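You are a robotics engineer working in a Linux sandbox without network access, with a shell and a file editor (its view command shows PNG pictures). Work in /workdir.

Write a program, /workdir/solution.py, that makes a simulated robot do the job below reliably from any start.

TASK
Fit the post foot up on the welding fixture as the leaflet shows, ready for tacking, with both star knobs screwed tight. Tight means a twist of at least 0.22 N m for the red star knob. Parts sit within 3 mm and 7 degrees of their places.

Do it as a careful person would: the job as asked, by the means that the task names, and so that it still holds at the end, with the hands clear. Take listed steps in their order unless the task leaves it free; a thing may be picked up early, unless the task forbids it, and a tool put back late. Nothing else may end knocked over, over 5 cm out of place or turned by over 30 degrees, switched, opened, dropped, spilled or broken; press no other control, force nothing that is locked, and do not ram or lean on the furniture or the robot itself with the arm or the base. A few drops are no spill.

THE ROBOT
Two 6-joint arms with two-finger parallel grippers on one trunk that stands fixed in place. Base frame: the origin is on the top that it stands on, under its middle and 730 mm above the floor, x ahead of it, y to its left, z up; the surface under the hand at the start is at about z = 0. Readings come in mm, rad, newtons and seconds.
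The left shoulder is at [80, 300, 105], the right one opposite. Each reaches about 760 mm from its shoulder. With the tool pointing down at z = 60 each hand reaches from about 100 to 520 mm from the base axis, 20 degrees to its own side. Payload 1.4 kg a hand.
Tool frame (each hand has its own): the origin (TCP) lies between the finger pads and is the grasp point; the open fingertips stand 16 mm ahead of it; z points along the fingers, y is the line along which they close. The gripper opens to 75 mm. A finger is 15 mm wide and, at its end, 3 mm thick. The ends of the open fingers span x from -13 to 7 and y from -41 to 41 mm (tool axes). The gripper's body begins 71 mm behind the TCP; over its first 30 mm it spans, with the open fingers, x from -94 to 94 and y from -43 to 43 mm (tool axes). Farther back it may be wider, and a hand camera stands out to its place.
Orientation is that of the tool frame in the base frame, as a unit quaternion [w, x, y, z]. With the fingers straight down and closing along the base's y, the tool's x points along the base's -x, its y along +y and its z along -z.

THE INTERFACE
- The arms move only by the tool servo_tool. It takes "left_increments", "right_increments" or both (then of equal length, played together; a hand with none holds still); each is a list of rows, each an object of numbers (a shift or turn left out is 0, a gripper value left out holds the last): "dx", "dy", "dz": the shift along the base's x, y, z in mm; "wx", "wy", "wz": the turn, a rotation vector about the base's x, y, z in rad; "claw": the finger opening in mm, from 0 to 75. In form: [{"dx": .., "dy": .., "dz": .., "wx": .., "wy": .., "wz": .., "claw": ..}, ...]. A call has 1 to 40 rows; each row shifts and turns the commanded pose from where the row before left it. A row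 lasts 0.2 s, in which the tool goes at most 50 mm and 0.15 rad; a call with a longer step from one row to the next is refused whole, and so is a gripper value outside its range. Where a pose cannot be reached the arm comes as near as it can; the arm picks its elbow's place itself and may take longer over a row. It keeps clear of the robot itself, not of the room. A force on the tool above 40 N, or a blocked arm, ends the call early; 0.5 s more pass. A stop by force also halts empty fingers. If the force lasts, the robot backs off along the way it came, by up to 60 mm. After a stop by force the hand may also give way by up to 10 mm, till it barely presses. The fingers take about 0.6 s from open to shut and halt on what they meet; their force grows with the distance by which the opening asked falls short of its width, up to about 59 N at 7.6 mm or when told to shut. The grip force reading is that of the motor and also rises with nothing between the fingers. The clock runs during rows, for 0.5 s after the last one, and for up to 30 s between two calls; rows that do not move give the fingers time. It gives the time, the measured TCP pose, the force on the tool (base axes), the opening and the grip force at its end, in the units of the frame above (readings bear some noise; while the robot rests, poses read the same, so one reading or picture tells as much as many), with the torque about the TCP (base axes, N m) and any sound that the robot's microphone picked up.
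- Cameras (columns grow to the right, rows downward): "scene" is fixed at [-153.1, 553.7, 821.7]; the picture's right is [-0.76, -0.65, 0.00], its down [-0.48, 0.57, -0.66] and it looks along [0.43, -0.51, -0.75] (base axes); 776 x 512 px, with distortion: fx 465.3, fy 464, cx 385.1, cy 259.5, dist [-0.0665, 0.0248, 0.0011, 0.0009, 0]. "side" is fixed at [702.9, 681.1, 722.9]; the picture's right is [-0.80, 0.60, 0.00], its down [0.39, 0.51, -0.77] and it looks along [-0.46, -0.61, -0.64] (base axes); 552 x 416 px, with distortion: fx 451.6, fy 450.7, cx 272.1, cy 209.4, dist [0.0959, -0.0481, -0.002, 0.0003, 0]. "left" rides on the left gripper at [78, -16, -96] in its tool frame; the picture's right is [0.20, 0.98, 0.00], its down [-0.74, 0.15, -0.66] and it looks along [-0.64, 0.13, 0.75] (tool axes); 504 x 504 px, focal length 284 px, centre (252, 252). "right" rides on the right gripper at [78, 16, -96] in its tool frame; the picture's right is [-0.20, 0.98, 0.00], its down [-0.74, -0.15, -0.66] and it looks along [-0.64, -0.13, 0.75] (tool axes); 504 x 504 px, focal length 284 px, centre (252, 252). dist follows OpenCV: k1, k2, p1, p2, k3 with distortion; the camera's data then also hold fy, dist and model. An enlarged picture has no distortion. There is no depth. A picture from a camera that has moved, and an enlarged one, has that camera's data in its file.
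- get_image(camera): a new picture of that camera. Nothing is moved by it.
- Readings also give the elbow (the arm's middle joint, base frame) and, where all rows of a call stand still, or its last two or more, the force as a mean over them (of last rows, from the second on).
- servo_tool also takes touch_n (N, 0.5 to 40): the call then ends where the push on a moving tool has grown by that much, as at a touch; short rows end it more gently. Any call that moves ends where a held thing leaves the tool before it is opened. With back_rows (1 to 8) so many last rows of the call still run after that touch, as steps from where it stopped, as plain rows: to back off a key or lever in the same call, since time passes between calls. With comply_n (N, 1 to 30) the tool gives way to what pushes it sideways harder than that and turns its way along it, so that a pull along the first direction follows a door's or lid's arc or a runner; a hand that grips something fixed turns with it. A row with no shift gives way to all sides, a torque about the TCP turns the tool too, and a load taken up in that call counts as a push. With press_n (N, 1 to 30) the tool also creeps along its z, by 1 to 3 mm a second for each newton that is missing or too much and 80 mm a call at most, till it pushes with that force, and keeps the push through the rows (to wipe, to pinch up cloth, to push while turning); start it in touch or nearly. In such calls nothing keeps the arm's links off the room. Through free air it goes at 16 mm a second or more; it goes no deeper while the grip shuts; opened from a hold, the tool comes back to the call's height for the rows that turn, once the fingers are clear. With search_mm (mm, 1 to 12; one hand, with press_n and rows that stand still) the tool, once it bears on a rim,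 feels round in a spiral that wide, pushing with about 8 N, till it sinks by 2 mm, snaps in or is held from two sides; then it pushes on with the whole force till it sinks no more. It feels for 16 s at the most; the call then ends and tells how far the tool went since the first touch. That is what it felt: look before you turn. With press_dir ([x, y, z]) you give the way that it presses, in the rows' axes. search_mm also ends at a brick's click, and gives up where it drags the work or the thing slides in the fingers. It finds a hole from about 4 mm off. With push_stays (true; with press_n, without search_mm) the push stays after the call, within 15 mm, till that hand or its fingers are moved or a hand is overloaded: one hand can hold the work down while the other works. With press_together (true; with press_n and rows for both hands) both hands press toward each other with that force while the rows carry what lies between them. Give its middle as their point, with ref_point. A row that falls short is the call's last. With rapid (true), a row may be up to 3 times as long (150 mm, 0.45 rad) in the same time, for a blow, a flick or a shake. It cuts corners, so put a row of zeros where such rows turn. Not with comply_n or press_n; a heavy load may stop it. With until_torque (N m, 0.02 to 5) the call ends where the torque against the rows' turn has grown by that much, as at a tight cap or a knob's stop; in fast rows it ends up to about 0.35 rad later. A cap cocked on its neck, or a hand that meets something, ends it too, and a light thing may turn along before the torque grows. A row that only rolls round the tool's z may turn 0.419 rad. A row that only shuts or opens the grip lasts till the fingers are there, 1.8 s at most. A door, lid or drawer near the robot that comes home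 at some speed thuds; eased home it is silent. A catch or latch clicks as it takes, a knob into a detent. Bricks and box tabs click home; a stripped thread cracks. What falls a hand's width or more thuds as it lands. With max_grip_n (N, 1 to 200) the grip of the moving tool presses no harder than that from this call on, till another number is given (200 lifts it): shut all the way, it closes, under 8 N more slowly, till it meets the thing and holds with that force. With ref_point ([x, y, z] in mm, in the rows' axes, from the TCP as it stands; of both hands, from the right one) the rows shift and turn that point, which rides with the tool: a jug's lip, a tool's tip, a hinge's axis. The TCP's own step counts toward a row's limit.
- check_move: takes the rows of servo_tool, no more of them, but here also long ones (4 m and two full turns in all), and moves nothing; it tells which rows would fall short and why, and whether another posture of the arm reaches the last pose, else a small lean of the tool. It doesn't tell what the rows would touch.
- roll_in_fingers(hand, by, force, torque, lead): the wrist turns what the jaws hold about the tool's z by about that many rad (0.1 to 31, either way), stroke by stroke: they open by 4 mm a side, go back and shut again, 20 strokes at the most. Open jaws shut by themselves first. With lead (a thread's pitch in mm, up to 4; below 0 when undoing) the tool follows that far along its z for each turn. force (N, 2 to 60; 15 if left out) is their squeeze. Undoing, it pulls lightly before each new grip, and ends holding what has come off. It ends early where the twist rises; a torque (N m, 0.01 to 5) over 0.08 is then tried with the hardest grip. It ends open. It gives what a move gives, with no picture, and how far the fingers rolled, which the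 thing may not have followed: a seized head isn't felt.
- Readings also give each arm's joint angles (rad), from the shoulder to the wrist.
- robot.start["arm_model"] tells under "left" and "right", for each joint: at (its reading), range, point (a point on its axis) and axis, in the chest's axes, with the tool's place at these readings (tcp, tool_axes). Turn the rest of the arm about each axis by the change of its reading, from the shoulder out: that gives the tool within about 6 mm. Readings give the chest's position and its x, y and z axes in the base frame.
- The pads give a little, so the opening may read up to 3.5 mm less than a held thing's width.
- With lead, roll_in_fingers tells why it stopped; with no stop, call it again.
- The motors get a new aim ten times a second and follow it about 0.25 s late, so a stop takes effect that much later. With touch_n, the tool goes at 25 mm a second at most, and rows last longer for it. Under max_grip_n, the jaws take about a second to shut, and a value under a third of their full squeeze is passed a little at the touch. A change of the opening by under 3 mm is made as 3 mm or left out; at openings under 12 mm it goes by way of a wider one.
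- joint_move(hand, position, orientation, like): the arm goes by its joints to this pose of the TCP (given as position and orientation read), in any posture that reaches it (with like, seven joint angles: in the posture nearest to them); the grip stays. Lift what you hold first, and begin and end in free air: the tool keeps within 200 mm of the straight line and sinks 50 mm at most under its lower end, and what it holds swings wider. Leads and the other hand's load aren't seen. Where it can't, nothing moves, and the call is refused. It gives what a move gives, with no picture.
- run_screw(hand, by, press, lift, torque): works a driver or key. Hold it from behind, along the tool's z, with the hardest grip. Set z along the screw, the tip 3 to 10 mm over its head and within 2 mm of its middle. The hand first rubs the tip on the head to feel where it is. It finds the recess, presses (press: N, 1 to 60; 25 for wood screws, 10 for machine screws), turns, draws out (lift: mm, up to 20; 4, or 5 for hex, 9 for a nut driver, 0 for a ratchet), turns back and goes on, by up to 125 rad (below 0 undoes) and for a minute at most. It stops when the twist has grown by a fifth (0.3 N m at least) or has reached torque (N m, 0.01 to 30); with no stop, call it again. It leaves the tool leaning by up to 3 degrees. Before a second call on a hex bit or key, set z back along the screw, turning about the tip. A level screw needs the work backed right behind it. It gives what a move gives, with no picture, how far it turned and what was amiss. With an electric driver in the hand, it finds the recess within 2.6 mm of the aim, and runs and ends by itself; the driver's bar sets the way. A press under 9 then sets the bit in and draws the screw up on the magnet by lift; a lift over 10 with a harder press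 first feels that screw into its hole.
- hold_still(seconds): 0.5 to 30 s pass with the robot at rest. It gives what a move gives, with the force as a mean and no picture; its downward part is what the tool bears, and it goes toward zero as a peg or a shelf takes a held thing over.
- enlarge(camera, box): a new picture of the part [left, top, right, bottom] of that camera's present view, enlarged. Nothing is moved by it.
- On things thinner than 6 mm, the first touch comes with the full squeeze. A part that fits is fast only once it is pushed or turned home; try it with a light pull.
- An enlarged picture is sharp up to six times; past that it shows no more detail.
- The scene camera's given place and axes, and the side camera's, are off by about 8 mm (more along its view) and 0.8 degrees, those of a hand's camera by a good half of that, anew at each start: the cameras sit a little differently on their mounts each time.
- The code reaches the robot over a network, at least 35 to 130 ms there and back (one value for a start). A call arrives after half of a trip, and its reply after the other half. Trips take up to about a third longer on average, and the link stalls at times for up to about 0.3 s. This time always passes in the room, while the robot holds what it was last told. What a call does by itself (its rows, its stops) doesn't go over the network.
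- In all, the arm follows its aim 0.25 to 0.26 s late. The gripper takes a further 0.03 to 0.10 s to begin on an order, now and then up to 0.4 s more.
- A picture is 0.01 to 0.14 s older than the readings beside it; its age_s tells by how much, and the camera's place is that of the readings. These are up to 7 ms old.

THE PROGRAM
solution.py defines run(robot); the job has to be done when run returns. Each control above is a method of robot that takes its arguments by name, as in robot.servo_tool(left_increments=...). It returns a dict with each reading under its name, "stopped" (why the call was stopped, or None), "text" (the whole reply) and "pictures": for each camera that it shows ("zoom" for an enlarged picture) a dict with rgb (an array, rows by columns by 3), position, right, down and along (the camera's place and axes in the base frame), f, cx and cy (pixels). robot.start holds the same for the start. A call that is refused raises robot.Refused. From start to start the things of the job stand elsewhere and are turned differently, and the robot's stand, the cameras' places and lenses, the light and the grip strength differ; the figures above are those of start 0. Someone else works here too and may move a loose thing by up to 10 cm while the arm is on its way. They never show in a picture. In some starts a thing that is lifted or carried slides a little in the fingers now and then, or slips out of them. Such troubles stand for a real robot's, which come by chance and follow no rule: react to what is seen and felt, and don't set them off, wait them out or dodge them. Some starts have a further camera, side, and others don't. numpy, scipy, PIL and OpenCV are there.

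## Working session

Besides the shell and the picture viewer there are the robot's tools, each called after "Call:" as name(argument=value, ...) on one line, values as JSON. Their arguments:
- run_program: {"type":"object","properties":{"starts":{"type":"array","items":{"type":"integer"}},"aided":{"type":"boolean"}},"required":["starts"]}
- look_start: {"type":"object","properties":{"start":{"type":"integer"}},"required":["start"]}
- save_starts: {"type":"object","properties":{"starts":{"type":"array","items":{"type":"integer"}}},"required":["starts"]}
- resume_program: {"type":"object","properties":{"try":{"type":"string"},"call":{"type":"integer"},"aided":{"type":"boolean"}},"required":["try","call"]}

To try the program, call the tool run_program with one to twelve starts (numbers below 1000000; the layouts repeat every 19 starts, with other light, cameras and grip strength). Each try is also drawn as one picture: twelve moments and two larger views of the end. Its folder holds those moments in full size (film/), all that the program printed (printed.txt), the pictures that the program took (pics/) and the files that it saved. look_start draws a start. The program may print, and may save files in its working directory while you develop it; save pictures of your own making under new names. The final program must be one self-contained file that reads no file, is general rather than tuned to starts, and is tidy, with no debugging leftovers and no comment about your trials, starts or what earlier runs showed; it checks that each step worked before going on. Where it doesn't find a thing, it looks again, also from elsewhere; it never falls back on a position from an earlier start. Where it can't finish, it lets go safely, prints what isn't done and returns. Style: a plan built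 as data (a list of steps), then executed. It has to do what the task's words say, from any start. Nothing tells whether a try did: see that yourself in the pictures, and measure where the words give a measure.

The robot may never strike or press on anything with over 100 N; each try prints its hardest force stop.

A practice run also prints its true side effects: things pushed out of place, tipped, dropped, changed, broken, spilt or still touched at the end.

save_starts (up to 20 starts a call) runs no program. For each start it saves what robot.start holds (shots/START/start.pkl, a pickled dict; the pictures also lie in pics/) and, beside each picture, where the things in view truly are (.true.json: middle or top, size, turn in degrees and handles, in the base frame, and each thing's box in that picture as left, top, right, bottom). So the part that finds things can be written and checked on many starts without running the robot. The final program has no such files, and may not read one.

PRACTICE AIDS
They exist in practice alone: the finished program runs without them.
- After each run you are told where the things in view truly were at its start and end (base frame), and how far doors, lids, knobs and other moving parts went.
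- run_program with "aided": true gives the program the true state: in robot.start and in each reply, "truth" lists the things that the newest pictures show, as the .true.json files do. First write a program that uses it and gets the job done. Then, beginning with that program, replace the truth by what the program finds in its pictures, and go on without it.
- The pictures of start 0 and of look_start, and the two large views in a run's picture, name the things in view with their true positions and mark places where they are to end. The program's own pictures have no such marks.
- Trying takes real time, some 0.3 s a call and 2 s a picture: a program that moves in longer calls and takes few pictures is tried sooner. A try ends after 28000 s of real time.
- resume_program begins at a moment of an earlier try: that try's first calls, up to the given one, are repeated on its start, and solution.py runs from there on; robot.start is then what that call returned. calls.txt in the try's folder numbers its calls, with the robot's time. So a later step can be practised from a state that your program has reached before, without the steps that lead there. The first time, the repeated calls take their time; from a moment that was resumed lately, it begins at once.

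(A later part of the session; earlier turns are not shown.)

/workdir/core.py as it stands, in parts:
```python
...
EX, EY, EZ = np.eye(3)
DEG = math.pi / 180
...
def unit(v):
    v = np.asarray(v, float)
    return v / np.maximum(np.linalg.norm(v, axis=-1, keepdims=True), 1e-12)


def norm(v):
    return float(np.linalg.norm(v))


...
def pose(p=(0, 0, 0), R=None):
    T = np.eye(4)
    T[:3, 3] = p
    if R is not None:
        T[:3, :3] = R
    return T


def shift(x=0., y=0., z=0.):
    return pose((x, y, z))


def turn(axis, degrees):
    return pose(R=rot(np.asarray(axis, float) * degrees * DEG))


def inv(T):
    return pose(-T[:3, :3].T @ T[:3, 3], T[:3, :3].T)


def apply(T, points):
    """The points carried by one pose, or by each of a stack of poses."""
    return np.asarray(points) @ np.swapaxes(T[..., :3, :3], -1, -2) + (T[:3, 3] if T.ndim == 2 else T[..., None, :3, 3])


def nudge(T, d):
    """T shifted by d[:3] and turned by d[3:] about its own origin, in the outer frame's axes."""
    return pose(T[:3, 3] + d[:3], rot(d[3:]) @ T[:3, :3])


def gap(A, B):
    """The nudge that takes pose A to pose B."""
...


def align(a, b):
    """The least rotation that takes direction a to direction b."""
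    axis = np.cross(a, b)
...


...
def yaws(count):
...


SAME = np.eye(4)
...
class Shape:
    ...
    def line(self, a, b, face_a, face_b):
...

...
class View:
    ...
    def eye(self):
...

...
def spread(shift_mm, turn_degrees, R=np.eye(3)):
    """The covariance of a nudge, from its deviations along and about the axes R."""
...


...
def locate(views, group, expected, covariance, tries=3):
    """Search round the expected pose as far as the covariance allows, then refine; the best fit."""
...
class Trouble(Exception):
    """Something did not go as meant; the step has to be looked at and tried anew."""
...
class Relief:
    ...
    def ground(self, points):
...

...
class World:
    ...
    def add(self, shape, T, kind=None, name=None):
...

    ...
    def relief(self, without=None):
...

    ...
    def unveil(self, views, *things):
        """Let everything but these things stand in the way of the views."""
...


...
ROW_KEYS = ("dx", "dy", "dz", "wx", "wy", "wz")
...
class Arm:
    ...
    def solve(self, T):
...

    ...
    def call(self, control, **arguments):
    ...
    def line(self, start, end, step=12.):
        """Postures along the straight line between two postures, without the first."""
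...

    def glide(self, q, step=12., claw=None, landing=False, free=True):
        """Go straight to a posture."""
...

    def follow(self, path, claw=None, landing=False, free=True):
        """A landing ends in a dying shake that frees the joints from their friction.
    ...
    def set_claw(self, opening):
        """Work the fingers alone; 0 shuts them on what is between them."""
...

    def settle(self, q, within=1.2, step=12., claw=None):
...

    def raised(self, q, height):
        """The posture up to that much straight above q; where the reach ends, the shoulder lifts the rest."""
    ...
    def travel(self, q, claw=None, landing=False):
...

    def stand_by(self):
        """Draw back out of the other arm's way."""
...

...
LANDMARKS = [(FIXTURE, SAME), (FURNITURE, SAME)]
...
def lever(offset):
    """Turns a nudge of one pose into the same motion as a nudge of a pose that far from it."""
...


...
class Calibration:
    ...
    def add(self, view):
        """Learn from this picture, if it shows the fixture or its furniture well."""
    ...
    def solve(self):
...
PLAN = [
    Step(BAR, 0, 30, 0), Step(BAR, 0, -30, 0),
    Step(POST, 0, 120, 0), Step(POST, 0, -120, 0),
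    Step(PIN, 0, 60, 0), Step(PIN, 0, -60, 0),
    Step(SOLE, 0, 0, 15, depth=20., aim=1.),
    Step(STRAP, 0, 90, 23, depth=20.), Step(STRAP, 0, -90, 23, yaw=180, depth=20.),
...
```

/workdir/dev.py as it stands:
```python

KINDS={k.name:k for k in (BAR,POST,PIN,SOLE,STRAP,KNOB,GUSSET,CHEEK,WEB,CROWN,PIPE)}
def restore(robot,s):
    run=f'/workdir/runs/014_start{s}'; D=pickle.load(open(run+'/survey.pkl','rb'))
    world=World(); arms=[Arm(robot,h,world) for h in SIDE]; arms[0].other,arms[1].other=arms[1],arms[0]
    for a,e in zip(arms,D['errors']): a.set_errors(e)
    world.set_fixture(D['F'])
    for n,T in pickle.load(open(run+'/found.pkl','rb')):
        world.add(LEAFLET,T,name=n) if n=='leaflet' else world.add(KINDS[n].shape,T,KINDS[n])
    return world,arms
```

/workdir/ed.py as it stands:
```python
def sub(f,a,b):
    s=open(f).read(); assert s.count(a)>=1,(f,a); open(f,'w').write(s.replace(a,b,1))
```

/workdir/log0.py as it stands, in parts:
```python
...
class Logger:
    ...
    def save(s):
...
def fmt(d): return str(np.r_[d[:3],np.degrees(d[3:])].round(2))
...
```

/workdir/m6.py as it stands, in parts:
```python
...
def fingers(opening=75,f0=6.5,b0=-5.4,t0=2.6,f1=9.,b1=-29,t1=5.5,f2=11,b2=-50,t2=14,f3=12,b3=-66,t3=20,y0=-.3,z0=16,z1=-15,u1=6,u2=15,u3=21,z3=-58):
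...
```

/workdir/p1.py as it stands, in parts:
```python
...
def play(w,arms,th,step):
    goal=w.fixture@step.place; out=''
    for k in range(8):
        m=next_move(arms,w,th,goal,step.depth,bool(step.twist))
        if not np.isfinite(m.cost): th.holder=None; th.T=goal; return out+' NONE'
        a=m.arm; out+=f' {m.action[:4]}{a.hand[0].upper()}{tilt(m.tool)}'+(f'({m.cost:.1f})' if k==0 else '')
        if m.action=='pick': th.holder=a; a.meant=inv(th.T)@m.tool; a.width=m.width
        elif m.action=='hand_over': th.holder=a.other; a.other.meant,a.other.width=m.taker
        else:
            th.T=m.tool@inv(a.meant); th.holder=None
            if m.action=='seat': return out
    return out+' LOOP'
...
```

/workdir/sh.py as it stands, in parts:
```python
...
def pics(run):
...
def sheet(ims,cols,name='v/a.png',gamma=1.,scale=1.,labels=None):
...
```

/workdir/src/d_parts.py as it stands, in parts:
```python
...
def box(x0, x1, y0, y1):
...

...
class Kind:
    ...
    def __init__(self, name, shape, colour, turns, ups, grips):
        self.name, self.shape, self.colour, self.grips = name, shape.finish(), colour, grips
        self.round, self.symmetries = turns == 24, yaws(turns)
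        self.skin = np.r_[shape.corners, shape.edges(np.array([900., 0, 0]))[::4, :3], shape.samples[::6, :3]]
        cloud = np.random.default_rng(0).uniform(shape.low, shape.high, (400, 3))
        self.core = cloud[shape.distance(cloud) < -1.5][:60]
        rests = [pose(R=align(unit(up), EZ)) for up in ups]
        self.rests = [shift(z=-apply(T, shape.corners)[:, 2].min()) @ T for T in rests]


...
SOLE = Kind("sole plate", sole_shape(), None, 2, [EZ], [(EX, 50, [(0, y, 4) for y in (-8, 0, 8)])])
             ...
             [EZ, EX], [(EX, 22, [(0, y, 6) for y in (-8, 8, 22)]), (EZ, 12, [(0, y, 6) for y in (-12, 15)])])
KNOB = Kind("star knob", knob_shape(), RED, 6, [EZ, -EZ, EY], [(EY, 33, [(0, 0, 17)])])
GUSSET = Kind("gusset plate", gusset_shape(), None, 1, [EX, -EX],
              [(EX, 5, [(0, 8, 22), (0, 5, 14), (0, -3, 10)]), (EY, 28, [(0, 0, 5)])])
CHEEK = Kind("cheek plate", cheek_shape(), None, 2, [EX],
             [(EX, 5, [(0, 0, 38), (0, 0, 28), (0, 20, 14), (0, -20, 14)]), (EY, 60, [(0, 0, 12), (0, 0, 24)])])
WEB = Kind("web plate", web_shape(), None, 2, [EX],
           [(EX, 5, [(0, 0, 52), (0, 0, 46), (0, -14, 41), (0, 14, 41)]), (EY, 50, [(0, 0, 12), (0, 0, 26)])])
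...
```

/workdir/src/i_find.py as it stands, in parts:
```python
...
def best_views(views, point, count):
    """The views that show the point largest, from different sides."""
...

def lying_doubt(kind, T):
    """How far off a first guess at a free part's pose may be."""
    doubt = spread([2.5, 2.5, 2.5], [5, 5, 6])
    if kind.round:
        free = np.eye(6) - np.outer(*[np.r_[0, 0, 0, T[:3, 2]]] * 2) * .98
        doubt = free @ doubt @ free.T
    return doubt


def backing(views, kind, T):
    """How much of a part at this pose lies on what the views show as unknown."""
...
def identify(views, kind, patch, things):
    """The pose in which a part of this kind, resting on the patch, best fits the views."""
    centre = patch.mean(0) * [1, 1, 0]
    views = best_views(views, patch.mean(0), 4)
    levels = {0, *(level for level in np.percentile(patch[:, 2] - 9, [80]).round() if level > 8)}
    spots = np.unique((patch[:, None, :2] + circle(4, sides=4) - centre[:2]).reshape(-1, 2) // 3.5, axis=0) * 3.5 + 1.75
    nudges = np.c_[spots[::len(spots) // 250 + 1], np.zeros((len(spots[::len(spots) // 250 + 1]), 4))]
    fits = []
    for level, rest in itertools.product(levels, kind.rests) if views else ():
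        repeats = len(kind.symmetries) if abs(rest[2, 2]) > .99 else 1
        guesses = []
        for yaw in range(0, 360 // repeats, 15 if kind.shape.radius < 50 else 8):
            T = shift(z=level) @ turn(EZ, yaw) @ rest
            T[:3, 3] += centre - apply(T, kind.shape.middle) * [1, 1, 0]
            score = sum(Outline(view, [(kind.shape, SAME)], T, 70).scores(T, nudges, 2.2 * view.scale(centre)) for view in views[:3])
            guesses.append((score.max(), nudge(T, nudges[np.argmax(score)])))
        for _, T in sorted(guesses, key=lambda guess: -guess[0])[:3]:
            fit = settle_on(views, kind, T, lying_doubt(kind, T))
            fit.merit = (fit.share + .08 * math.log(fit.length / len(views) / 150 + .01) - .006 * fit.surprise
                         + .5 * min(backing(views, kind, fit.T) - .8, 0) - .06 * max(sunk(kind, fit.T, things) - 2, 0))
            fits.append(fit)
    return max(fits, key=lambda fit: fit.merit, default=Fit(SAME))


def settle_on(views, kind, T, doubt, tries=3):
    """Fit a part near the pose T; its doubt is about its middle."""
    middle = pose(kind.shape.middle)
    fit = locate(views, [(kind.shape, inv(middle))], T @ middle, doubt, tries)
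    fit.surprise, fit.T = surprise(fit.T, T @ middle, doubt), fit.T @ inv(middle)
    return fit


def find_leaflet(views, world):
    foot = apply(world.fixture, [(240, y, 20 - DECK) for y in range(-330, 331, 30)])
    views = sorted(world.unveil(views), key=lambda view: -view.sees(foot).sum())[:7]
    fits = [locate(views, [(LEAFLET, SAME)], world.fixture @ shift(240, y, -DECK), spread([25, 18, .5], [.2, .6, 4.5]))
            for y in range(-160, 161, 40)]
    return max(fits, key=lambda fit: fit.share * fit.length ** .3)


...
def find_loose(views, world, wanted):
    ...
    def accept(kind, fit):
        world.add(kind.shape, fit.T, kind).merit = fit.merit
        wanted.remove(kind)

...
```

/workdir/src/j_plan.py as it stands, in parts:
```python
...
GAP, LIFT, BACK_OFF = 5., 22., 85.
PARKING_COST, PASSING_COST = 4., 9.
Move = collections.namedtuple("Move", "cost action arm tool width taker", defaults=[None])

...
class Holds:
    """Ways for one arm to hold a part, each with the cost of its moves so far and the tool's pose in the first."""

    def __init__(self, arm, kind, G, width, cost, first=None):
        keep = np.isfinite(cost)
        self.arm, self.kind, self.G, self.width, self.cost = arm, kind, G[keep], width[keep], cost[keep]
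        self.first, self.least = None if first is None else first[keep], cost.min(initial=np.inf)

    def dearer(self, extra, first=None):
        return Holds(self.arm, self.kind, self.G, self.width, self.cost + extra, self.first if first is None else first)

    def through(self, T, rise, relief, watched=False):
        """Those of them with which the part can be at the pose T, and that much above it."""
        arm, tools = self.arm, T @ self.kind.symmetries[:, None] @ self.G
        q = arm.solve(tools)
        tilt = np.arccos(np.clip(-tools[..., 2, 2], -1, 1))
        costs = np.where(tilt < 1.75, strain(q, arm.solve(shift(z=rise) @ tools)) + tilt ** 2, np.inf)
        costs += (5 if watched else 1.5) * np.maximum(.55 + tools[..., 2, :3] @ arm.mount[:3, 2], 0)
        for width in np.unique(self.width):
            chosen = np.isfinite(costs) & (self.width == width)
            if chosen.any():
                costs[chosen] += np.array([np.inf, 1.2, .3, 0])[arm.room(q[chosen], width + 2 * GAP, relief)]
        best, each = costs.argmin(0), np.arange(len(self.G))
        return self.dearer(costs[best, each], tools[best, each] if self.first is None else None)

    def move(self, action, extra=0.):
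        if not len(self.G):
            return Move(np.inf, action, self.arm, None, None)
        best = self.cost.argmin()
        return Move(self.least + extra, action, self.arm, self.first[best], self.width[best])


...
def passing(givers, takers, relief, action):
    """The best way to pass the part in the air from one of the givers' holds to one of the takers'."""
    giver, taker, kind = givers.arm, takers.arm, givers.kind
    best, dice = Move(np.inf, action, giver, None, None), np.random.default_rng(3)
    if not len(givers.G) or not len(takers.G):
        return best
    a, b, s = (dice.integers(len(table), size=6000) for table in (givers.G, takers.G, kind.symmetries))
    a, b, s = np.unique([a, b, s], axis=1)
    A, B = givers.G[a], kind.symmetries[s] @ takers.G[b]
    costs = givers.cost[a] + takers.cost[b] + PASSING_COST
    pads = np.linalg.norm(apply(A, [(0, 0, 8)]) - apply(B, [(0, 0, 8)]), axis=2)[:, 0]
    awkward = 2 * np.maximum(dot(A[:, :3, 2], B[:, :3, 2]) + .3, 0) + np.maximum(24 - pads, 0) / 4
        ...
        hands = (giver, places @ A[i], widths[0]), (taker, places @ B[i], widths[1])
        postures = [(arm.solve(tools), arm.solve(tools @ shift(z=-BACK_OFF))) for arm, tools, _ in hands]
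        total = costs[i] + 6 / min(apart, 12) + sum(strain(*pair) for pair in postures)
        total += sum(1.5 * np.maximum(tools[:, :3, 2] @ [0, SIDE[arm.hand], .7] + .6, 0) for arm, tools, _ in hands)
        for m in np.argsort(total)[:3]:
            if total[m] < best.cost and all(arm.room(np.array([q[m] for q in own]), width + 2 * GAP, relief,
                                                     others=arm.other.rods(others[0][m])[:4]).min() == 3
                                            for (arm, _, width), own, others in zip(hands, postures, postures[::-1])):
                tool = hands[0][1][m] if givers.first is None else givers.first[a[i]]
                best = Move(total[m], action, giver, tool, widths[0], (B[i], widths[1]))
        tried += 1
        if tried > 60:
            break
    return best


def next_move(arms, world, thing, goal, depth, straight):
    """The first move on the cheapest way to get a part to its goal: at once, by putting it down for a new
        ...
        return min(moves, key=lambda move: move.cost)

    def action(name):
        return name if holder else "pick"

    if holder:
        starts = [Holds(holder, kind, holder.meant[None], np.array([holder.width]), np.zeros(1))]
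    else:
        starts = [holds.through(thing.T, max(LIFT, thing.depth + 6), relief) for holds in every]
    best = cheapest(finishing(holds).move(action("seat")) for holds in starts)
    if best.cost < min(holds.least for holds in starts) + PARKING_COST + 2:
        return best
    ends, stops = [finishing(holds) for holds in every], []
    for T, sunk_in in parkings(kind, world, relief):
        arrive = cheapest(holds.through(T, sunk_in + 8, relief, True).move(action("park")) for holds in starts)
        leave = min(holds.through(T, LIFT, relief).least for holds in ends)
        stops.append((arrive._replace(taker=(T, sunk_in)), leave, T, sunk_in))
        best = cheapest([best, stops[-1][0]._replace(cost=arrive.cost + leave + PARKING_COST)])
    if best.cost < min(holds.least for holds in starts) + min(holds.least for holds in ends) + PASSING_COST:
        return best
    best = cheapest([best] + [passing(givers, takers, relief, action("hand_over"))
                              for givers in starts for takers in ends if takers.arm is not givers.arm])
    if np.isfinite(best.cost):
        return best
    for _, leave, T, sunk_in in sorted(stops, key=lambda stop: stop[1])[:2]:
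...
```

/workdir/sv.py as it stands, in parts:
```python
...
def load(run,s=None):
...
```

View /workdir/v/a.png

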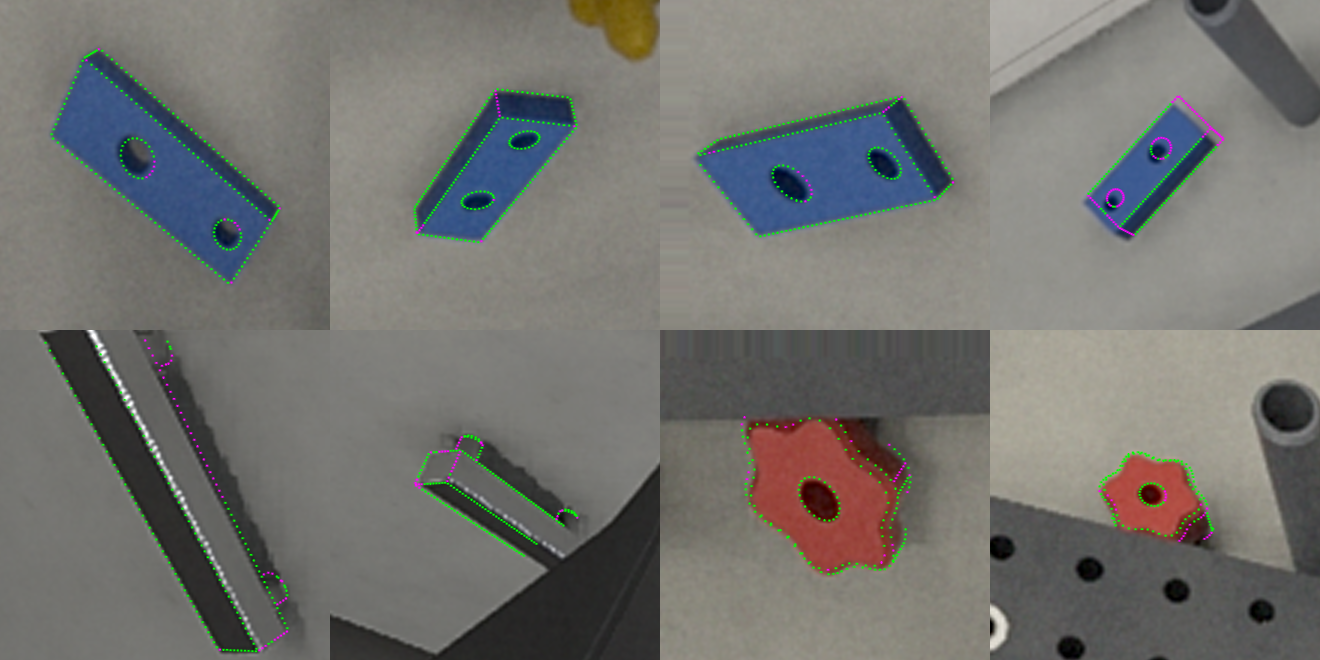

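```bash
cd /workdir && python3 - <<'EOF'
from ed import sub
sub('src/d_parts.py','[(EY, 33, [(0, 0, 17)])])','[(EY, 33, [(0, 0, 17)]), (EX, 37, [(0, 0, 17)])])')
sub('src/d_parts.py','''        rests = [pose(R=align(unit(up), EZ)) for up in ups]
''','''        self.ups = unit(ups)
        rests = [pose(R=align(up, EZ)) for up in self.ups]
''')
sub('src/i_find.py','''def lying_doubt(kind, T):
    """How far off a first guess at a free part's pose may be."""
    doubt = spread([2.5, 2.5, 2.5], [5, 5, 6])
    if kind.round:
        free = np.eye(6) - np.outer(*[np.r_[0, 0, 0, T[:3, 2]]] * 2) * .98
        doubt = free @ doubt @ free.T
    return doubt


''','')
sub('src/i_find.py','fit = settle_on(views, kind, T, lying_doubt(kind, T))','fit = settle_on(views, kind, T, spread(2.5, [5, 5, 6]))')
sub('src/i_find.py','''    """Fit a part near the pose T; its doubt is about its middle."""
    middle = pose(kind.shape.middle)
''','''    """Fit a part near the pose T; its doubt is about its middle, and a round part keeps its turn."""
    middle = pose(kind.shape.middle)
    if kind.round:
        keep = np.eye(6) - .98 * np.outer(*[np.r_[0, 0, 0, T[:3, 2]]] * 2)
        doubt = keep @ doubt @ keep.T
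''')
sub('src/i_find.py','''def find_leaflet(''','''def levelled(kind, T, relief):
    """The pose near T in which the part rests on a level top; None if it leans."""
    turns = yaws(360) if kind.round else kind.symmetries
    ups = (turns[:, None, :3, :3] @ kind.ups[:, :, None]).reshape(-1, 3) @ T[:3, :3].T
    up, middle = ups[np.argmax(ups[:, 2])], apply(T, kind.shape.middle)
    level = pose(middle, align(up, EZ)) @ pose(-middle) @ T
    height = apply(level, kind.shape.corners)[:, 2].min() - relief.ground(middle)
    return shift(z=-height) @ level if up[2] > math.cos(9 * DEG) and abs(height) < 5 else None


def fit_free(views, kind, fit, relief):
    """The fit of a free part, put level if the views allow that."""
    level = levelled(kind, fit.T, relief)
    flat = fit if level is None else settle_on(views, kind, level, spread([2.5, 2.5, .04], [.05, .05, 4]))
    return flat if flat.share > fit.share - .12 else fit


def find_leaflet(''')
sub('src/i_find.py','''        world.add(kind.shape, fit.T, kind).merit = fit.merit
''','''        near = best_views(world.unveil(views), apply(fit.T, kind.shape.middle), 3)
        world.add(kind.shape, fit_free(near, kind, settle_on(near, kind, fit.T, spread(1, 2)), world.relief()).T, kind).merit = fit.merit
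''')
sub('src/j_plan.py','''"cost action arm tool width taker", defaults=[None])''','''"cost action arm tool grasp width more", defaults=[None] * 4)
SKEWS = np.array([shift(z=9) @ turn(EX, angle) @ shift(z=-9) for angle in (-24, -12, 12, 24)])''')
sub('src/j_plan.py','''each with the cost of its moves so far and the tool's pose in the first."""''','''each with the cost of its moves so far and the first one's tool pose and grasp."""''')
sub('src/j_plan.py','''    def through(self, T, rise, relief, watched=False):
        """Those of them with which the part can be at the pose T, and that much above it."""
        arm, tools = self.arm, T @ self.kind.symmetries[:, None] @ self.G
        q = arm.solve(tools)
''','''    def through(self, T, rise, relief, watched=False, skew=SAME):
        """Those of them with which the part can be at the pose T, and that much above it."""
        arm, held = self.arm, self.kind.symmetries[:, None] @ self.G
        tools = T @ held @ skew
        q = arm.solve(tools)
''')
sub('src/j_plan.py','''tools[best, each] if self.first is None else None)''','''np.stack([tools, held], 2)[best, each] if self.first is None else None)''')
sub('src/j_plan.py','''            return Move(np.inf, action, self.arm, None, None)
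        best = self.cost.argmin()
        return Move(self.least + extra, action, self.arm, self.first[best], self.width[best])''','''            return Move(np.inf, action, self.arm)
        best = self.cost.argmin()
        return Move(self.least, action, self.arm, *self.first[best], self.width[best])''')
sub('src/j_plan.py','def move(self, action, extra=0.):','def move(self, action):')
sub('src/j_plan.py','Move(np.inf, action, giver, None, None)','Move(np.inf, action, giver)')
sub('src/j_plan.py','''                tool = hands[0][1][m] if givers.first is None else givers.first[a[i]]
                best = Move(total[m], action, giver, tool, widths[0], (B[i], widths[1]))''','''                first = (hands[0][1][m], A[i]) if givers.first is None else givers.first[a[i]]
                best = Move(total[m], action, giver, *first, widths[0], (B[i], widths[1]))''')
sub('src/j_plan.py','''        starts = [holds.through(thing.T, max(LIFT, thing.depth + 6), relief) for holds in every]
''','''        starts = [holds.through(thing.T, max(LIFT, thing.depth + 6), relief) for holds in every]
        if not any(len(holds.G) for holds in starts):
            starts = [holds.through(thing.T, LIFT, relief, skew=skew).dearer(6 * abs(skew[1, 2])) for holds in every for skew in SKEWS]
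''')
sub('src/j_plan.py','arrive._replace(taker=(T, sunk_in))','arrive._replace(more=sunk_in)')
sub('p1.py',"a.meant=inv(th.T)@m.tool","a.meant=m.grasp"); sub('p1.py','m.taker','m.more')
EOF
cat > src/l_work.py <<'EOF'


# ---------------------------------------------------------------- handling the parts

class Fitter:
    """Carries out the steps: takes parts up, brings them to their places and checks each move."""

    def __init__(self, arms, world, survey):
        self.arms, self.world, self.survey = arms, world, survey

    def fitted(self):
        return [thing for thing in self.world.things if thing.step]

    def goal(self, step):
        """The step's place, moved as far as the parts that guide it are off theirs."""
        F = self.world.fixture
        goal = F @ step.place
        guides = [thing for thing in self.fitted() if thing.kind in step.guides]
        if not guides:
            return goal
        marks = apply(goal, box(-15, 15, -15, 15) @ np.eye(2, 3)) + EZ * step.depth
        moved = np.mean([apply(thing.T @ inv(nearest_like(thing.kind, F @ thing.step.place, thing.T)), marks) for thing in guides], 0)
        was, now = ((points - points.mean(0)) @ [1, 1j, 0] for points in (marks, moved))
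        return nudge(goal, np.r_[(moved - marks).mean(0)[:2], 0, 0, 0, np.angle(now @ was.conj())])

    # -------- looking

    def bearings(self, view, *without):
        """Put the camera where the fixture and what stands on it show it to be; the motion that undoes this."""
        world, F = self.world, self.world.fixture
        fitted = [thing for thing in self.fitted() if thing not in without]
        group = LANDMARKS + [(thing.shape, inv(F) @ thing.T) for thing in fitted]
        A = lever(F[:3, 3] - view.eye)
        fit = locate(world.unveil([view], *world.cell[:2], *fitted), group, F, A @ spread(1., .2) @ A.T)
        drift = fit.T @ inv(F) if fit.share > .4 else SAME
        view.T = inv(drift) @ view.T
        note("bear", round(fit.share, 2), round(fit.length), fmt(gap(view.T, drift @ view.T)))
        return drift

    def feel(self, arm):
        """Check by the opening that the fingers still hold their load."""
        if not -5.5 < arm.opening - arm.width < 3 or arm.opening < 1.2:
            raise Trouble(f"the {arm.load.name} is not in the {arm.hand} hand")

    def see_load(self, arm, view, drift=SAME):
        """Measure how the load lies in the fingers."""
        thing, tool = arm.load, inv(drift) @ arm.tool()
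        T = tool @ inv(arm.grasp)
        self.world.unveil([view], thing)
        spin = 15 if thing.kind is KNOB else 1
        fit = settle_on([view], thing.kind, T, spread([1.2, .5, 1.2], [.7, 2, spin], tool[:3, :3]))
        if fit.share < .62:
            wide = settle_on([view], thing.kind, T, spread([4, .7, 4], [1.5, 9, spin + 1], tool[:3, :3]), 5)
            fit = wide if wide.share > fit.share + .06 else fit
        note("load", round(fit.share, 2), round(fit.length), fmt(gap(inv(arm.meant), inv(tool) @ fit.T)), round(arm.opening, 1))
        if fit.share < .3:
            raise Trouble(f"the {thing.name} does not show in the {arm.hand} hand")
        arm.grasp = inv(fit.T) @ tool
        thing.T = arm.tool() @ inv(arm.grasp)

    # -------- moves

    def take(self, arm, thing, grasp, width):
        arm.set_claw(0)
        note("grip", round(arm.opening, 1), width)
        if not -5.5 < arm.opening - width < 3 or arm.opening < 1.2:
            raise Trouble(f"the {arm.hand} hand missed the {thing.name}")
        arm.load, arm.grasp, arm.meant, arm.width, thing.holder = thing, grasp, grasp, width, arm

    def let_go(self, arm):
        thing, arm.load = arm.load, None
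        if thing.holder is arm:
            thing.holder = None
        arm.set_claw(max(arm.width + 2 * GAP, 14))

    def pick(self, thing, move, step):
        arm, world, kind = move.arm, self.world, thing.kind
        relative, top = inv(thing.T) @ move.tool, apply(thing.T, thing.shape.corners)[:, 2].max()
        hover = max(top + 14 - apply(move.tool, (0, 0, 14))[2], 24)
        arm.other.stand_by()
        arm.travel(arm.raised(arm.solve(move.tool), hover), claw=max(move.width + 2 * GAP, 14), landing=True)
        view = arm.look(thing.middle, 2 * thing.shape.radius + 60)
        world.unveil([view], thing)
        fit = settle_on([view], kind, thing.T, spread([2.5, 2.5, 1], [1.5, 1.5, 4]))
        if not thing.depth:
            fit = fit_free([view], kind, fit, world.relief(thing))
        note("seen", round(fit.share, 2), round(fit.length), fmt(gap(thing.T, fit.T)))
        if fit.share < .35:
            raise Trouble(f"the {thing.name} is not where it was")
        thing.T = fit.T
        tool = thing.T @ relative
        way = unit(EZ - tool[:3, 1] * tool[2, 1])
        arm.glide(arm.raised(arm.solve(pose(way * 15) @ tool), hover - 15), landing=norm(gap(tool, move.tool)[:3]) > 3)
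        arm.follow(arm.line(arm.aim, arm.solve(pose(way * 15) @ tool), 8.) + arm.line(arm.solve(pose(way * 15) @ tool), arm.solve(tool), 5.), landing=True)
        note("at", fmt(gap(tool, arm.tool())))
        self.take(arm, thing, move.grasp, move.width)
        arm.glide(arm.solve(shift(z=max(LIFT, thing.depth + 6)) @ tool), 6., landing=bool(thing.depth) or kind is SOLE)
        thing.depth = 0.
        self.feel(arm)

    def lower(self, arm, goal, depth, aim):
        """Aim the load at the pose that goal() gives, by the hand's camera, and slide it down into it."""
        thing, shape = arm.load, arm.load.shape
        feet = shape.corners[apply(goal(), shape.corners)[:, 2] < apply(goal(), shape.corners)[:, 2].min() + .2]
        arm.other.stand_by()
        like = inv(goal()) @ nearest_like(thing.kind, goal(), self.wanted)

        def posture(height, drift=SAME):
            return arm.solve(drift @ shift(z=height) @ goal() @ like @ arm.grasp)

        arm.travel(posture(depth + 8), landing=True)
        for attempt in range(5):
            for look in range(5):
                self.feel(arm)
                view = arm.look(apply(goal(), (0, 0, depth)) * .3 + thing.middle * .7, 2 * shape.radius + 90)
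                drift = self.bearings(view)
                self.see_load(arm, view, drift)
                off = apply(inv(drift) @ thing.T, feet) - apply(shift(z=depth) @ goal() @ like, feet)
                note("off", off.mean(0).round(2), np.abs(off[:, :2]).max().round(2))
                if np.linalg.norm(off[:, :2], axis=1).max() < aim * (1 + look / 4) and 0 < off[:, 2].min() < 4.5:
                    break
                arm.glide(posture(depth + 2.5, drift), 5., landing=True)
            arm.glide(posture(max(depth - 4.5, -1.5), drift), 3., landing=True, free=False)
            height = (inv(drift) @ thing.T)[2, 3] - goal()[2, 3]
            note("in", round(height - depth, 1), arm.force)
            if height < max(depth - 2.2, 1.5):
                return drift, posture
            arm.glide(posture(depth + 2.5, drift), 5., landing=True)
        raise Trouble(f"the {thing.name} would not go in")

    def put(self, thing, move, goal, depth, aim, twist=0.):
        arm = move.arm
        self.wanted = move.tool @ inv(arm.meant)
        drift, posture = self.lower(arm, goal, depth, aim)
        if depth and not twist:
            arm.glide(posture(-2.5, drift), 5., landing=True, free=False)
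        note("down", round((inv(drift) @ thing.T)[2, 3] - goal()[2, 3], 1), arm.force)
        if twist:
            self.screw(arm, twist)
        self.let_go(arm)
        thing.T, thing.depth = nearest_like(thing.kind, goal(), thing.T), depth
        arm.glide(arm.raised(arm.aim, 30), 6.)
        view = arm.look(thing.middle, 2 * thing.shape.radius + 90)
        self.bearings(view, thing)
        fit = settle_on(self.world.unveil([view], thing), thing.kind, thing.T, spread(1., [1.5, 1.5, 15 if thing.kind is KNOB else 1.5]))
        note("sits", round(fit.share, 2), fmt(gap(thing.T, fit.T)))
        off = gap(thing.T, fit.T)
        if fit.share < .35 or norm(off[:3]) > 2.5 or norm(off[3:5]) > 5 * DEG:
            raise Trouble(f"the {thing.name} does not sit in its place")
        thing.T = settle_on([view], thing.kind, nudge(thing.T, off * [1, 1, 0, 0, 0, 1]), spread([.5, .5, .03], [.05, .05, 1])).T

    def screw(self, arm, twist):
        for _ in range(4):
            reply = arm.call("roll_in_fingers", hand=arm.hand, by=12., force=20., torque=twist, lead=1.25)
            note("screw", reply["text"])
            break
        arm.command = arm.reading

    def seat(self, thing, move, step):
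        self.put(thing, move, lambda: self.goal(step), step.depth, step.aim, step.twist)
        thing.step = step

    def park(self, thing, move, step):
        place = move.tool @ inv(move.arm.meant)
        self.put(thing, move, lambda: place, move.more, step.aim if move.more else 3.)

    def hand_over(self, thing, move, step):
        giver, taker, (grasp, width) = move.arm, move.arm.other, move.more
        place, back = move.tool @ inv(giver.meant), shift(z=-BACK_OFF)
        taker.stand_by()
        giver.travel(giver.solve(move.tool @ back))
        taker.travel(taker.solve(place @ grasp @ back), claw=max(width + 2 * GAP, 14))
        giver.settle(giver.solve(move.tool))
        self.feel(giver)
        self.see_load(giver, giver.look(thing.middle, 2 * thing.shape.radius + 50))
        for distance in (42, 22):
            taker.glide(taker.solve(thing.T @ grasp @ shift(z=-distance)), landing=True)
            T = thing.T if distance == 42 else seen
            view = taker.look(thing.middle, 2 * thing.shape.radius + 50)
            fit = settle_on(self.world.unveil([view], thing), thing.kind, T, spread(1.5, 1.))
            note("other", round(fit.share, 2), fmt(gap(thing.T, fit.T)))
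            seen = fit.T if fit.share > .4 else T
        taker.glide(taker.solve(seen @ grasp), 5., landing=True)
        note("at", fmt(gap(seen @ grasp, taker.tool())))
        self.take(taker, thing, grasp, width)
        self.let_go(giver)
        giver.glide(giver.solve(giver.tool(giver.aim) @ back), 7.)
        taker.glide(taker.solve(place @ grasp @ back))
        giver.stand_by()
        self.feel(taker)

    def carry_out(self, step):
        side = step.place[1, 3] + step.place[0, 3]
        thing = max((thing for thing in self.world.things if thing.kind is step.kind and not thing.step),
                    key=lambda thing: (thing.middle[1] + .1 * thing.middle[0]) * side)
        while not thing.step:
            move = next_move(self.arms, self.world, thing, self.goal(step), step.depth, bool(step.twist))
            if not np.isfinite(move.cost):
                raise Trouble(f"there is no way to move the {thing.name}")
            note("\n" + move.action, thing.name, move.arm.hand, round(move.cost, 1))
            getattr(self, move.action)(thing, move, step)


def nearest_like(kind, T, near):
    """Of the poses in which the part looks just as at T, the one turned most like the pose near."""
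    turns = T @ (yaws(360) if kind.round else kind.symmetries)
    return turns[np.argmax((turns[:, :3, :3] * near[:3, :3]).sum((1, 2)))]
EOF
cat > x5.py <<'EOF'

def note(*a): print(*a,end='; ')
def run(robot):
    s=START
    robot=Logger(robot); world,arms=restore(robot,s); F=Fitter(arms,world,None); world.unseen=60
    for a in arms: a.note(robot.start)
    for t in world.things:
        if t.kind in (CHEEK,WEB,GUSSET): t.depth=12.
    try:
        for step in PLAN[:UPTO]: F.carry_out(step)
    except Trouble as t: print('TROUBLE',t)
    finally: robot.save()
START=0; UPTO=10
EOF
python3 build.py z log0.py dev.py x5.py && (OMP_NUM_THREADS=1 python3 f1.py "[0,3,5,7,8,9]" & OMP_NUM_THREADS=1 python3 f1.py "[10,11,13,15,16,17]"; wait) | grep -v leaflet | cut -c1-260
```

```text
    knob 0.60 [e-1.0 top24 tilt0], knob 0.53 [e-1.0 top22 tilt1], strap 0.72, strap 0.78, post 0.64, post 0.57, pin 0.54, pin 0.63, bar 0.60, bar 0.65, pipe 0.56  [] 25.5
    knob 0.66 [e-1.0 top24 tilt0], knob 0.59 [e-1.0 top21 tilt3], strap 0.71, strap 0.82, post 0.63, post 0.53, pin 0.45, pin 0.56, bar 0.63, bar 0.61, pipe 0.63  [] 23.8
    knob 0.41 [e-1.0 top24 tilt180], knob 0.60 [e-1.0 top24 tilt0], strap 0.63, strap 0.75, post 0.68, post 0.60, pin 0.49, pin 0.46, bar 0.64, pipe 0.69, bar 0.47  [] 34.3
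    knob 0.62 [e-1.0 top24 tilt0], knob 0.61 [e-1.0 top24 tilt0], strap 0.78, strap 0.64 [e3.3 top9 tilt1 vs 12 0], post 0.72, post 0.74, pin 0.56, pin 0.50, bar 0.67, bar 0.69, pipe 0.65  [] 21.2
    knob 0.58 [e-1.0 top24 tilt0], knob 0.61 [e-1.0 top24 tilt0], strap 0.86, strap 0.80, post 0.79, post 0.75, pin 0.69, pin 0.73, bar 0.70, bar 0.68, pipe 0.68  [] 21.1
    knob 0.63 [e-1.0 top24 tilt0], knob 0.56 [e-1.0 top24 tilt0], strap 0.69, strap 0.85, post 0.65, post 0.66, pin 0.58, pin 0.63, bar 0.75, pipe 0.75, bar 0.39 [e1.8 top27 tilt180 vs 30 178]  [] 36.6
    knob 0.61 [e-1.0 top24 tilt0], knob 0.58 [e-1.0 top23 tilt4], strap 0.78, strap 0.90, post 0.72, post 0.64, pin 0.55, pin 0.57, pipe 0.74 [e335.2 top20 tilt90 vs 85 0], bar 0.56, bar 0.39  [] 36.7
    knob 0.64 [e-1.0 top24 tilt0], knob 0.69 [e-1.0 top24 tilt0], strap 0.88, strap 0.91, post 0.68, post 0.60, pin 0.56 [e1.3 top19 tilt90 vs 24 90], pin 0.67, pipe 0.86, bar 0.58, bar 0.43  [] 39.1
    knob 0.61 [e-1.0 top24 tilt0], knob 0.73 [e-1.0 top22 tilt2], strap 0.88, strap 0.87, post 0.63 [e1.1 top19 tilt90 vs 22 90], post 0.64, pin 0.68, pin 0.56, bar 0.65, bar 0.67, pipe 0.69  [] 21.8
    knob 0.65 [e-1.0 top24 tilt0], knob 0.58 [e-1.0 top24 tilt0], strap 0.63 [e3.0 top12 tilt0 vs 12 0], strap 0.82, post 0.57 [e1.2 top19 tilt90 vs 22 90], post 0.77, pin 0.60 [e0.6 top19 tilt90 vs 24 90], pin 0.57, bar 0.63, pipe 0.68, bar 0.52 [e463.5 top22
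    knob 0.62 [e-1.0 top24 tilt0], knob 0.45 [e-1.0 top24 tilt0], strap 0.77, strap 0.78, post 0.56, post 0.61, pin 0.54, pin 0.51, bar 0.64, bar 0.50, pipe 0.48  [] 41.4
    knob 0.70 [e-1.0 top24 tilt0], knob 0.64 [e-1.0 top24 tilt0], strap 0.95, strap 0.86, post 0.70, post 0.72, pin 0.63, pin 0.65, pipe 0.59, bar 0.58, bar 0.53  [] 45.0
```

```bash
cd /workdir && ls src && tail -15 solution.py && python3 -c "import ast;ast.parse(open('solution.py').read())"
```

```text
a_math.py
b_kin.py
c_shape.py
d_parts.py
e_vision.py
f_world.py
g_arm.py
h_survey.py
i_find.py
j_plan.py
k_steps.py
l_work.py
        world.add(LEAFLET,T,name=n) if n=='leaflet' else world.add(KINDS[n].shape,T,KINDS[n])
    return world,arms

def note(*a): print(*a,end='; ')
def run(robot):
    s=START
    robot=Logger(robot); world,arms=restore(robot,s); F=Fitter(arms,world,None); world.unseen=60
    for a in arms: a.note(robot.start)
    for t in world.things:
        if t.kind in (CHEEK,WEB,GUSSET): t.depth=12.
    try:
        for step in PLAN[:UPTO]: F.carry_out(step)
    except Trouble as t: print('TROUBLE',t)
    finally: robot.save()
START=0; UPTO=10
```

Call:
resume_program(try="014_start0", call=96, aided=true)

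```text
start 0: the program ran to its end; ended at 492 s after 57 calls; force stops 0; side effects: none; picture: runs/017_start0/film.png
truly, at the start (base frame, mm): slotted sole plate middle [420.0, -320.0, 18.0], turned -90.0 degrees; crown plate middle [420.0, -460.0, 17.0], turned -90.0 degrees; socket pipe middle [402.0, -62.0, 43.0], turned -85.0 degrees; rest bar middle [190.0, 440.0, 14.0], turned -87.0 degrees; locating pin middle [576.0, 173.0, 24.0], turned -176.0 degrees; heel post middle [397.0, 32.0, 21.0], turned 91.0 degrees; clamp strap middle [485.0, 299.0, 6.0], turned -63.0 degrees; gusset plate middle [272.0, -479.0, 31.0], turned -90.0 degrees; cheek plate middle [272.0, -330.0, 40.0], turned -90.0 degrees; web plate middle [272.0, -408.0, 36.0], turned -90.0 degrees; rest bar middle [99.0, 24.0, 14.0], turned 115.0 degrees; locating pin middle [150.0, 321.0, 24.0], turned 100.0 degrees; heel post middle [364.0, 427.0, 21.0], turned 104.0 degrees; clamp strap middle [163.0, 111.0, 6.0], turned -154.0 degrees; gusset plate middle [328.0, -479.0, 31.0], turned -90.0 degrees; cheek plate middle [328.0, -330.0, 40.0], turned -90.0 degrees
truly, at the end (base frame, mm): slotted sole plate middle [420.0, -320.0, 18.0], turned -90.0 degrees; crown plate middle [420.0, -460.0, 17.0], turned -90.0 degrees; socket pipe middle [402.0, -62.0, 43.0], turned -85.0 degrees; rest bar middle [305.0, -35.0, 25.0], turned -90.0 degrees; locating pin middle [576.0, 173.0, 24.0], turned -176.0 degrees; heel post middle [397.0, 32.0, 21.0], turned 91.0 degrees; clamp strap middle [485.0, 299.0, 6.0], turned -63.0 degrees; gusset plate middle [272.0, -479.0, 31.0], turned -90.0 degrees; cheek plate middle [272.0, -330.0, 40.0], turned -90.0 degrees;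 web plate middle [272.0, -408.0, 36.0], turned -90.0 degrees; rest bar middle [306.0, -94.0, 34.0], turned -87.0 degrees; locating pin middle [150.0, 321.0, 24.0], turned 100.0 degrees; heel post middle [364.0, 427.0, 21.0], turned 104.0 degrees; clamp strap middle [163.0, 111.0, 6.0], turned -154.0 degrees; gusset plate middle [328.0, -479.0, 31.0], turned -90.0 degrees; cheek plate middle [328.0, -330.0, 40.0], turned -90.0 degrees
  1.02 -0.14  0.14 -0.16]; load 0.72 302 [ 0.08 -0.43 -2.6   0.38 -4.46 -0.03] 15.7; off [-1.22  3.09  7.26] 3.21; bear 0.82 2678 [ 0.96  0.19  1.48 -0.2   0.28  0.02]; load 0.58 251 [ 0.86 -0.35 -1.59 -0.43 -0.15  0.31] 15.7; off [-0.01 -1.53  1.98] 1.56; bear 0.82 2546 [-0.12 -0.48  1.67 -0.22  0.08 -0.06]; load 0.66 258 [ 1.   -0.24 -0.17  0.07  1.07 -0.12] 15.7; off [ 0.92 -0.14 -9.63] 0.96; bear 0.81 2723 [ 0.1  -0.45  1.55 -0.2   0.08 -0.08]; load 0.67 285 [ 0.97 -0.22  0.26 -0.12  1.39 -0.09] 15.7; off [-1.64  0.8   2.1 ] 1.64; bear 0.82 2726 [ 0.65  0.11  1.98 -0.31  0.17 -0.07]; load 0.69 292 [-0.15 -0.36 -1.57  0.14 -4.05  0.31] 15.7; off [-0.54  1.88  4.54] 2.13; in 1.8 [-0.8  0.   0.5]; bear 0.83 2727 [ 1.71  0.83  1.43 -0.31  0.35  0.08]; load 0.56 268 [ 0.78  0.17  0.06 -1.16  0.65 -0.04] 15.7; off [-2.34 -0.74  2.8 ] 2.45; bear 0.82 2657 [ 0.29 -0.31  1.08 -0.19  0.09 -0.04]; load 0.76 296 [ 0.9   0.   -0.56 -1.03  0.26 -0.18] 15.7; off [ 0.11  1.37 -0.88] 1.43; bear 0.82 2684 [-0.02 -0.35  1.33 -0.32  0.06  0.  ]; load 0.66 280 [ 0.77  0.04  0.26 -0.88  0.67 -0.14] 15.7; off [-0.67  1.68 -0.34] 1.69; bear 0.82 2660 [ 0.43 -0.45  1.64 -0.31  0.22  0.04]; load 0.7 285 [-0.33 -0.12 -2.39 -0.76 -5.42  0.1 ] 15.7; off [1.44 0.03 2.63] 1.63; bear 0.83 2777 [ 0.96 -0.06  1.51 -0.26  0.25  0.11]; load 0.55 240 [ 0.78  0.15  0.2  -1.09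  0.63 -0.08] 15.7; off [ 0.38 -2.11  8.38] 2.42; in -8.8 [ 1.4 -1.1 -2.3]; down -1.7 [ 1.7 -1.4 -0.1]; bear 0.81 2553 [ 0.33 -0.22  1.98 -0.27  0.2  -0.09]; sits 0.74 [ 0.55 -0.25 -1.35 -1.32  0.64  0.19]; 
pick rest bar left 1.8; seen 0.74 588 [ 0.95 -0.35 -1.04 -0.32  1.64  0.57]; at [-1.31  0.08 -1.72  0.23  0.1  -0.06]; grip 15.7 16.0; 
seat rest bar left 0.4; bear 0.78 2671 [-0.34 -0.47  1.4  -0.16 -0.11 -0.06]; load 0.91 377 [-4.43  0.38  2.41  0.52 -6.    0.39] 15.7; off [-8.77  2.13  1.72] 9.02; bear 0.74 2449 [-0.24 -0.57  1.79 -0.2  -0.04  0.1 ]; load 0.79 467 [-4.65  0.09  2.63  1.66 -7.3   0.89] 15.7; off [-2.96 -0.03 -8.92] 3.04; bear 0.76 2597 [-0.29 -0.45  1.9  -0.26  0.1   0.03]; load 0.79 475 [-4.75  0.04  2.83  1.9  -7.76  1.14] 15.7; off [ 0.54  3.41 -1.41] 3.45; bear 0.74 2504 [-0.03 -0.44  2.07 -0.27  0.04  0.04]; load 0.81 491 [-4.85 -0.05  2.87  2.11 -8.05  1.28] 15.7; off [0.03 0.51 2.52] 0.52; in -2.5 [-0.2 -0.7 -1.9]; down 7.7 [ 1.  -0.8 -1.7]; bear 0.69 2169 [-0.23  0.14  1.76 -0.26 -0.01  0.11]; sits 0.87 [ 2.07  1.78 -2.66  0.6   2.63  2.02]; TROUBLE the rest bar does not sit in its place
```

```bash
cd /workdir && head -c 1200 runs/017_start0/printed.txt; echo; python3 - <<'EOF'
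from dbg import *
P,L=pics('runs/017_start0')
print([(i,k.get('box')) for i,k,p in P])
sheet([cv2.resize(p['rgb'],(336,336)) for i,k,p in [P[j] for j in (0,1,3,4,-6,-5,-2,-1)]],4,gamma=.7)
prev=None
for i,(n,k,r) in enumerate(L[:26]):
    if n=='servo_tool':
        rows=k.get('left_increments') or []
        print(i,len(rows),np.array([[x.get(c,0) for c in ROW_KEYS] for x in rows]).sum(0).round(2) if rows else '',r['left_position'],r['left_contact_force'],r['left_gripper_width'])
EOF
```

```text
pick rest bar left 1.5; seen 0.62 437 [ 1.89 -0.21 -0.    0.    0.01  0.86]; at [ 1.07  0.38  0.32 -0.5  -0.6  -0.39]; grip 15.7 16.0; 
seat rest bar left 0.2; bear 0.81 2718 [ 0.1  -0.43  1.02 -0.14  0.14 -0.16]; load 0.72 302 [ 0.08 -0.43 -2.6   0.38 -4.46 -0.03] 15.7; off [-1.22  3.09  7.26] 3.21; bear 0.82 2678 [ 0.96  0.19  1.48 -0.2   0.28  0.02]; load 0.58 251 [ 0.86 -0.35 -1.59 -0.43 -0.15  0.31] 15.7; off [-0.01 -1.53  1.98] 1.56; bear 0.82 2546 [-0.12 -0.48  1.67 -0.22  0.08 -0.06]; load 0.66 258 [ 1.   -0.24 -0.17  0.07  1.07 -0.12] 15.7; off [ 0.92 -0.14 -9.63] 0.96; bear 0.81 2723 [ 0.1  -0.45  1.55 -0.2   0.08 -0.08]; load 0.67 285 [ 0.97 -0.22  0.26 -0.12  1.39 -0.09] 15.7; off [-1.64  0.8   2.1 ] 1.64; bear 0.82 2726 [ 0.65  0.11  1.98 -0.31  0.17 -0.07]; load 0.69 292 [-0.15 -0.36 -1.57  0.14 -4.05  0.31] 15.7; off [-0.54  1.88  4.54] 2.13; in 1.8 [-0.8  0.   0.5]; bear 0.83 2727 [ 1.71  0.83  1.43 -0.31  0.35  0.08]; load 0.56 268 [ 0.78  0.17  0.06 -1.16  0.65 -0.04] 15.7; off [-2.34 -0.74  2.8 ] 2.45; bear 0.82 2657 [ 0.29 -0.31  1.08 -0.19  0.09 -0.04]; load 0.76 296 [ 0.9   0.   -0.56 -1.03  0.26 -0.18] 15.7; off [ 0.11  1.37 -0.88] 1.43; bear 0.82 2684 [-0.0
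[(3, [120, 45, 380, 305]), (10, [76, 45, 420, 389]), (12, [74, 44, 426, 396]), (14, [72, 44, 428, 400]), (16, [75, 43, 423, 391]), (18, [75, 43, 421, 389]), (22, [75, 45, 423, 393]), (24, [75, 43, 425, 393]), (26, [74, 43, 424, 393]), (28, [76, 44, 424, 392]), (30, [77, 43, 425, 391]), (36, [93, 30, 413, 350]), (38, [131, 40, 387, 296]), (46, [75, 4, 439, 368]), (48, [74, 14, 434, 374]), (50, [78, 18, 432, 372]), (52, [78, 19, 428, 369]), (57, [93, 38, 391, 336])]
1 0  [244.4, 324.0, 183.9] [0.2, -0.7, -1.0] 8.4
2 27 [ -55.5   114.   -124.4    -0.05    0.16    0.01] [192.1, 439.5, 65.3] [-0.3, 0.6, 0.5] 26.2
4 1 [-1.5  -1.8  -6.2  -0.01  0.03  0.02] [192.8, 438.7, 63.7] [-0.7, 0.2, 1.2] 26.2
5 20 [ -0.3   0.  -24.    0.    0.    0. ] [191.4, 438.1, 35.5] [0.4, 0.7, -0.4] 26.2
6 2 [0 0 0 0 0 0] [191.5, 438.0, 35.5] [-0.9, 1.0, -0.1] 15.7
7 4 [-0.3 -0.2 21.8  0.   0.   0. ] [188.2, 433.9, 48.4] [0.6, 0.9, -2.5] 15.7
8 40 [ 112.5  -469.3    62.5     0.01    0.     -0.06] [301.8, -29.3, 119.0] [-1.9, 3.8, -3.0] 15.7
9 18 [ -0.6  -0.6 -50.    0.    0.   -0. ] [300.9, -29.9, 67.0] [-0.5, 0.8, -2.3] 15.7
11 17 [ 3.3  -3.1  -4.4  -0.    0.07 -0.  ] [305.8, -34.0, 63.3] [-1.2, 1.3, -1.7] 15.7
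13 17 [-1.7   2.1   0.3  -0.01 -0.06  0.  ] [305.0, -33.3, 53.5] [1.9, -2.7, -1.7] 15.7
15 17 [-2.2   0.4  12.    0.   -0.04 -0.  ] [301.5, -32.3, 65.4] [0.9, -1.1, -2.0] 15.7
17 15 [ 0.6  -0.2   0.3  -0.   -0.01 -0.  ] [301.0, -30.6, 66.0] [1.4, -1.3, -1.4] 15.7
19 18 [ 3.2  -1.9  -1.6  -0.    0.09  0.01] [304.3, -33.4, 72.3] [-2.7, 1.0, -1.3] 15.7
20 19 [ -0.2    0.7  -14.9    0.01   0.03  -0.  ] [304.0, -33.4, 63.7] [-0.8, 0.0, 0.5] 15.7
21 16 [ 0.1  0.2  7.   0.   0.  -0. ] [304.3, -32.9, 65.6] [-1.3, 0.1, -1.7] 15.7
23 18 [-0.3   1.1  -0.   -0.02 -0.08 -0.  ] [303.8, -31.3, 61.2] [0.8, -0.2, -1.1] 15.7
25 15 [-0.4  -1.3   3.4   0.   -0.01 -0.  ] [302.5, -31.3, 62.8] [-0.8, 0.6, -3.1] 15.7
```

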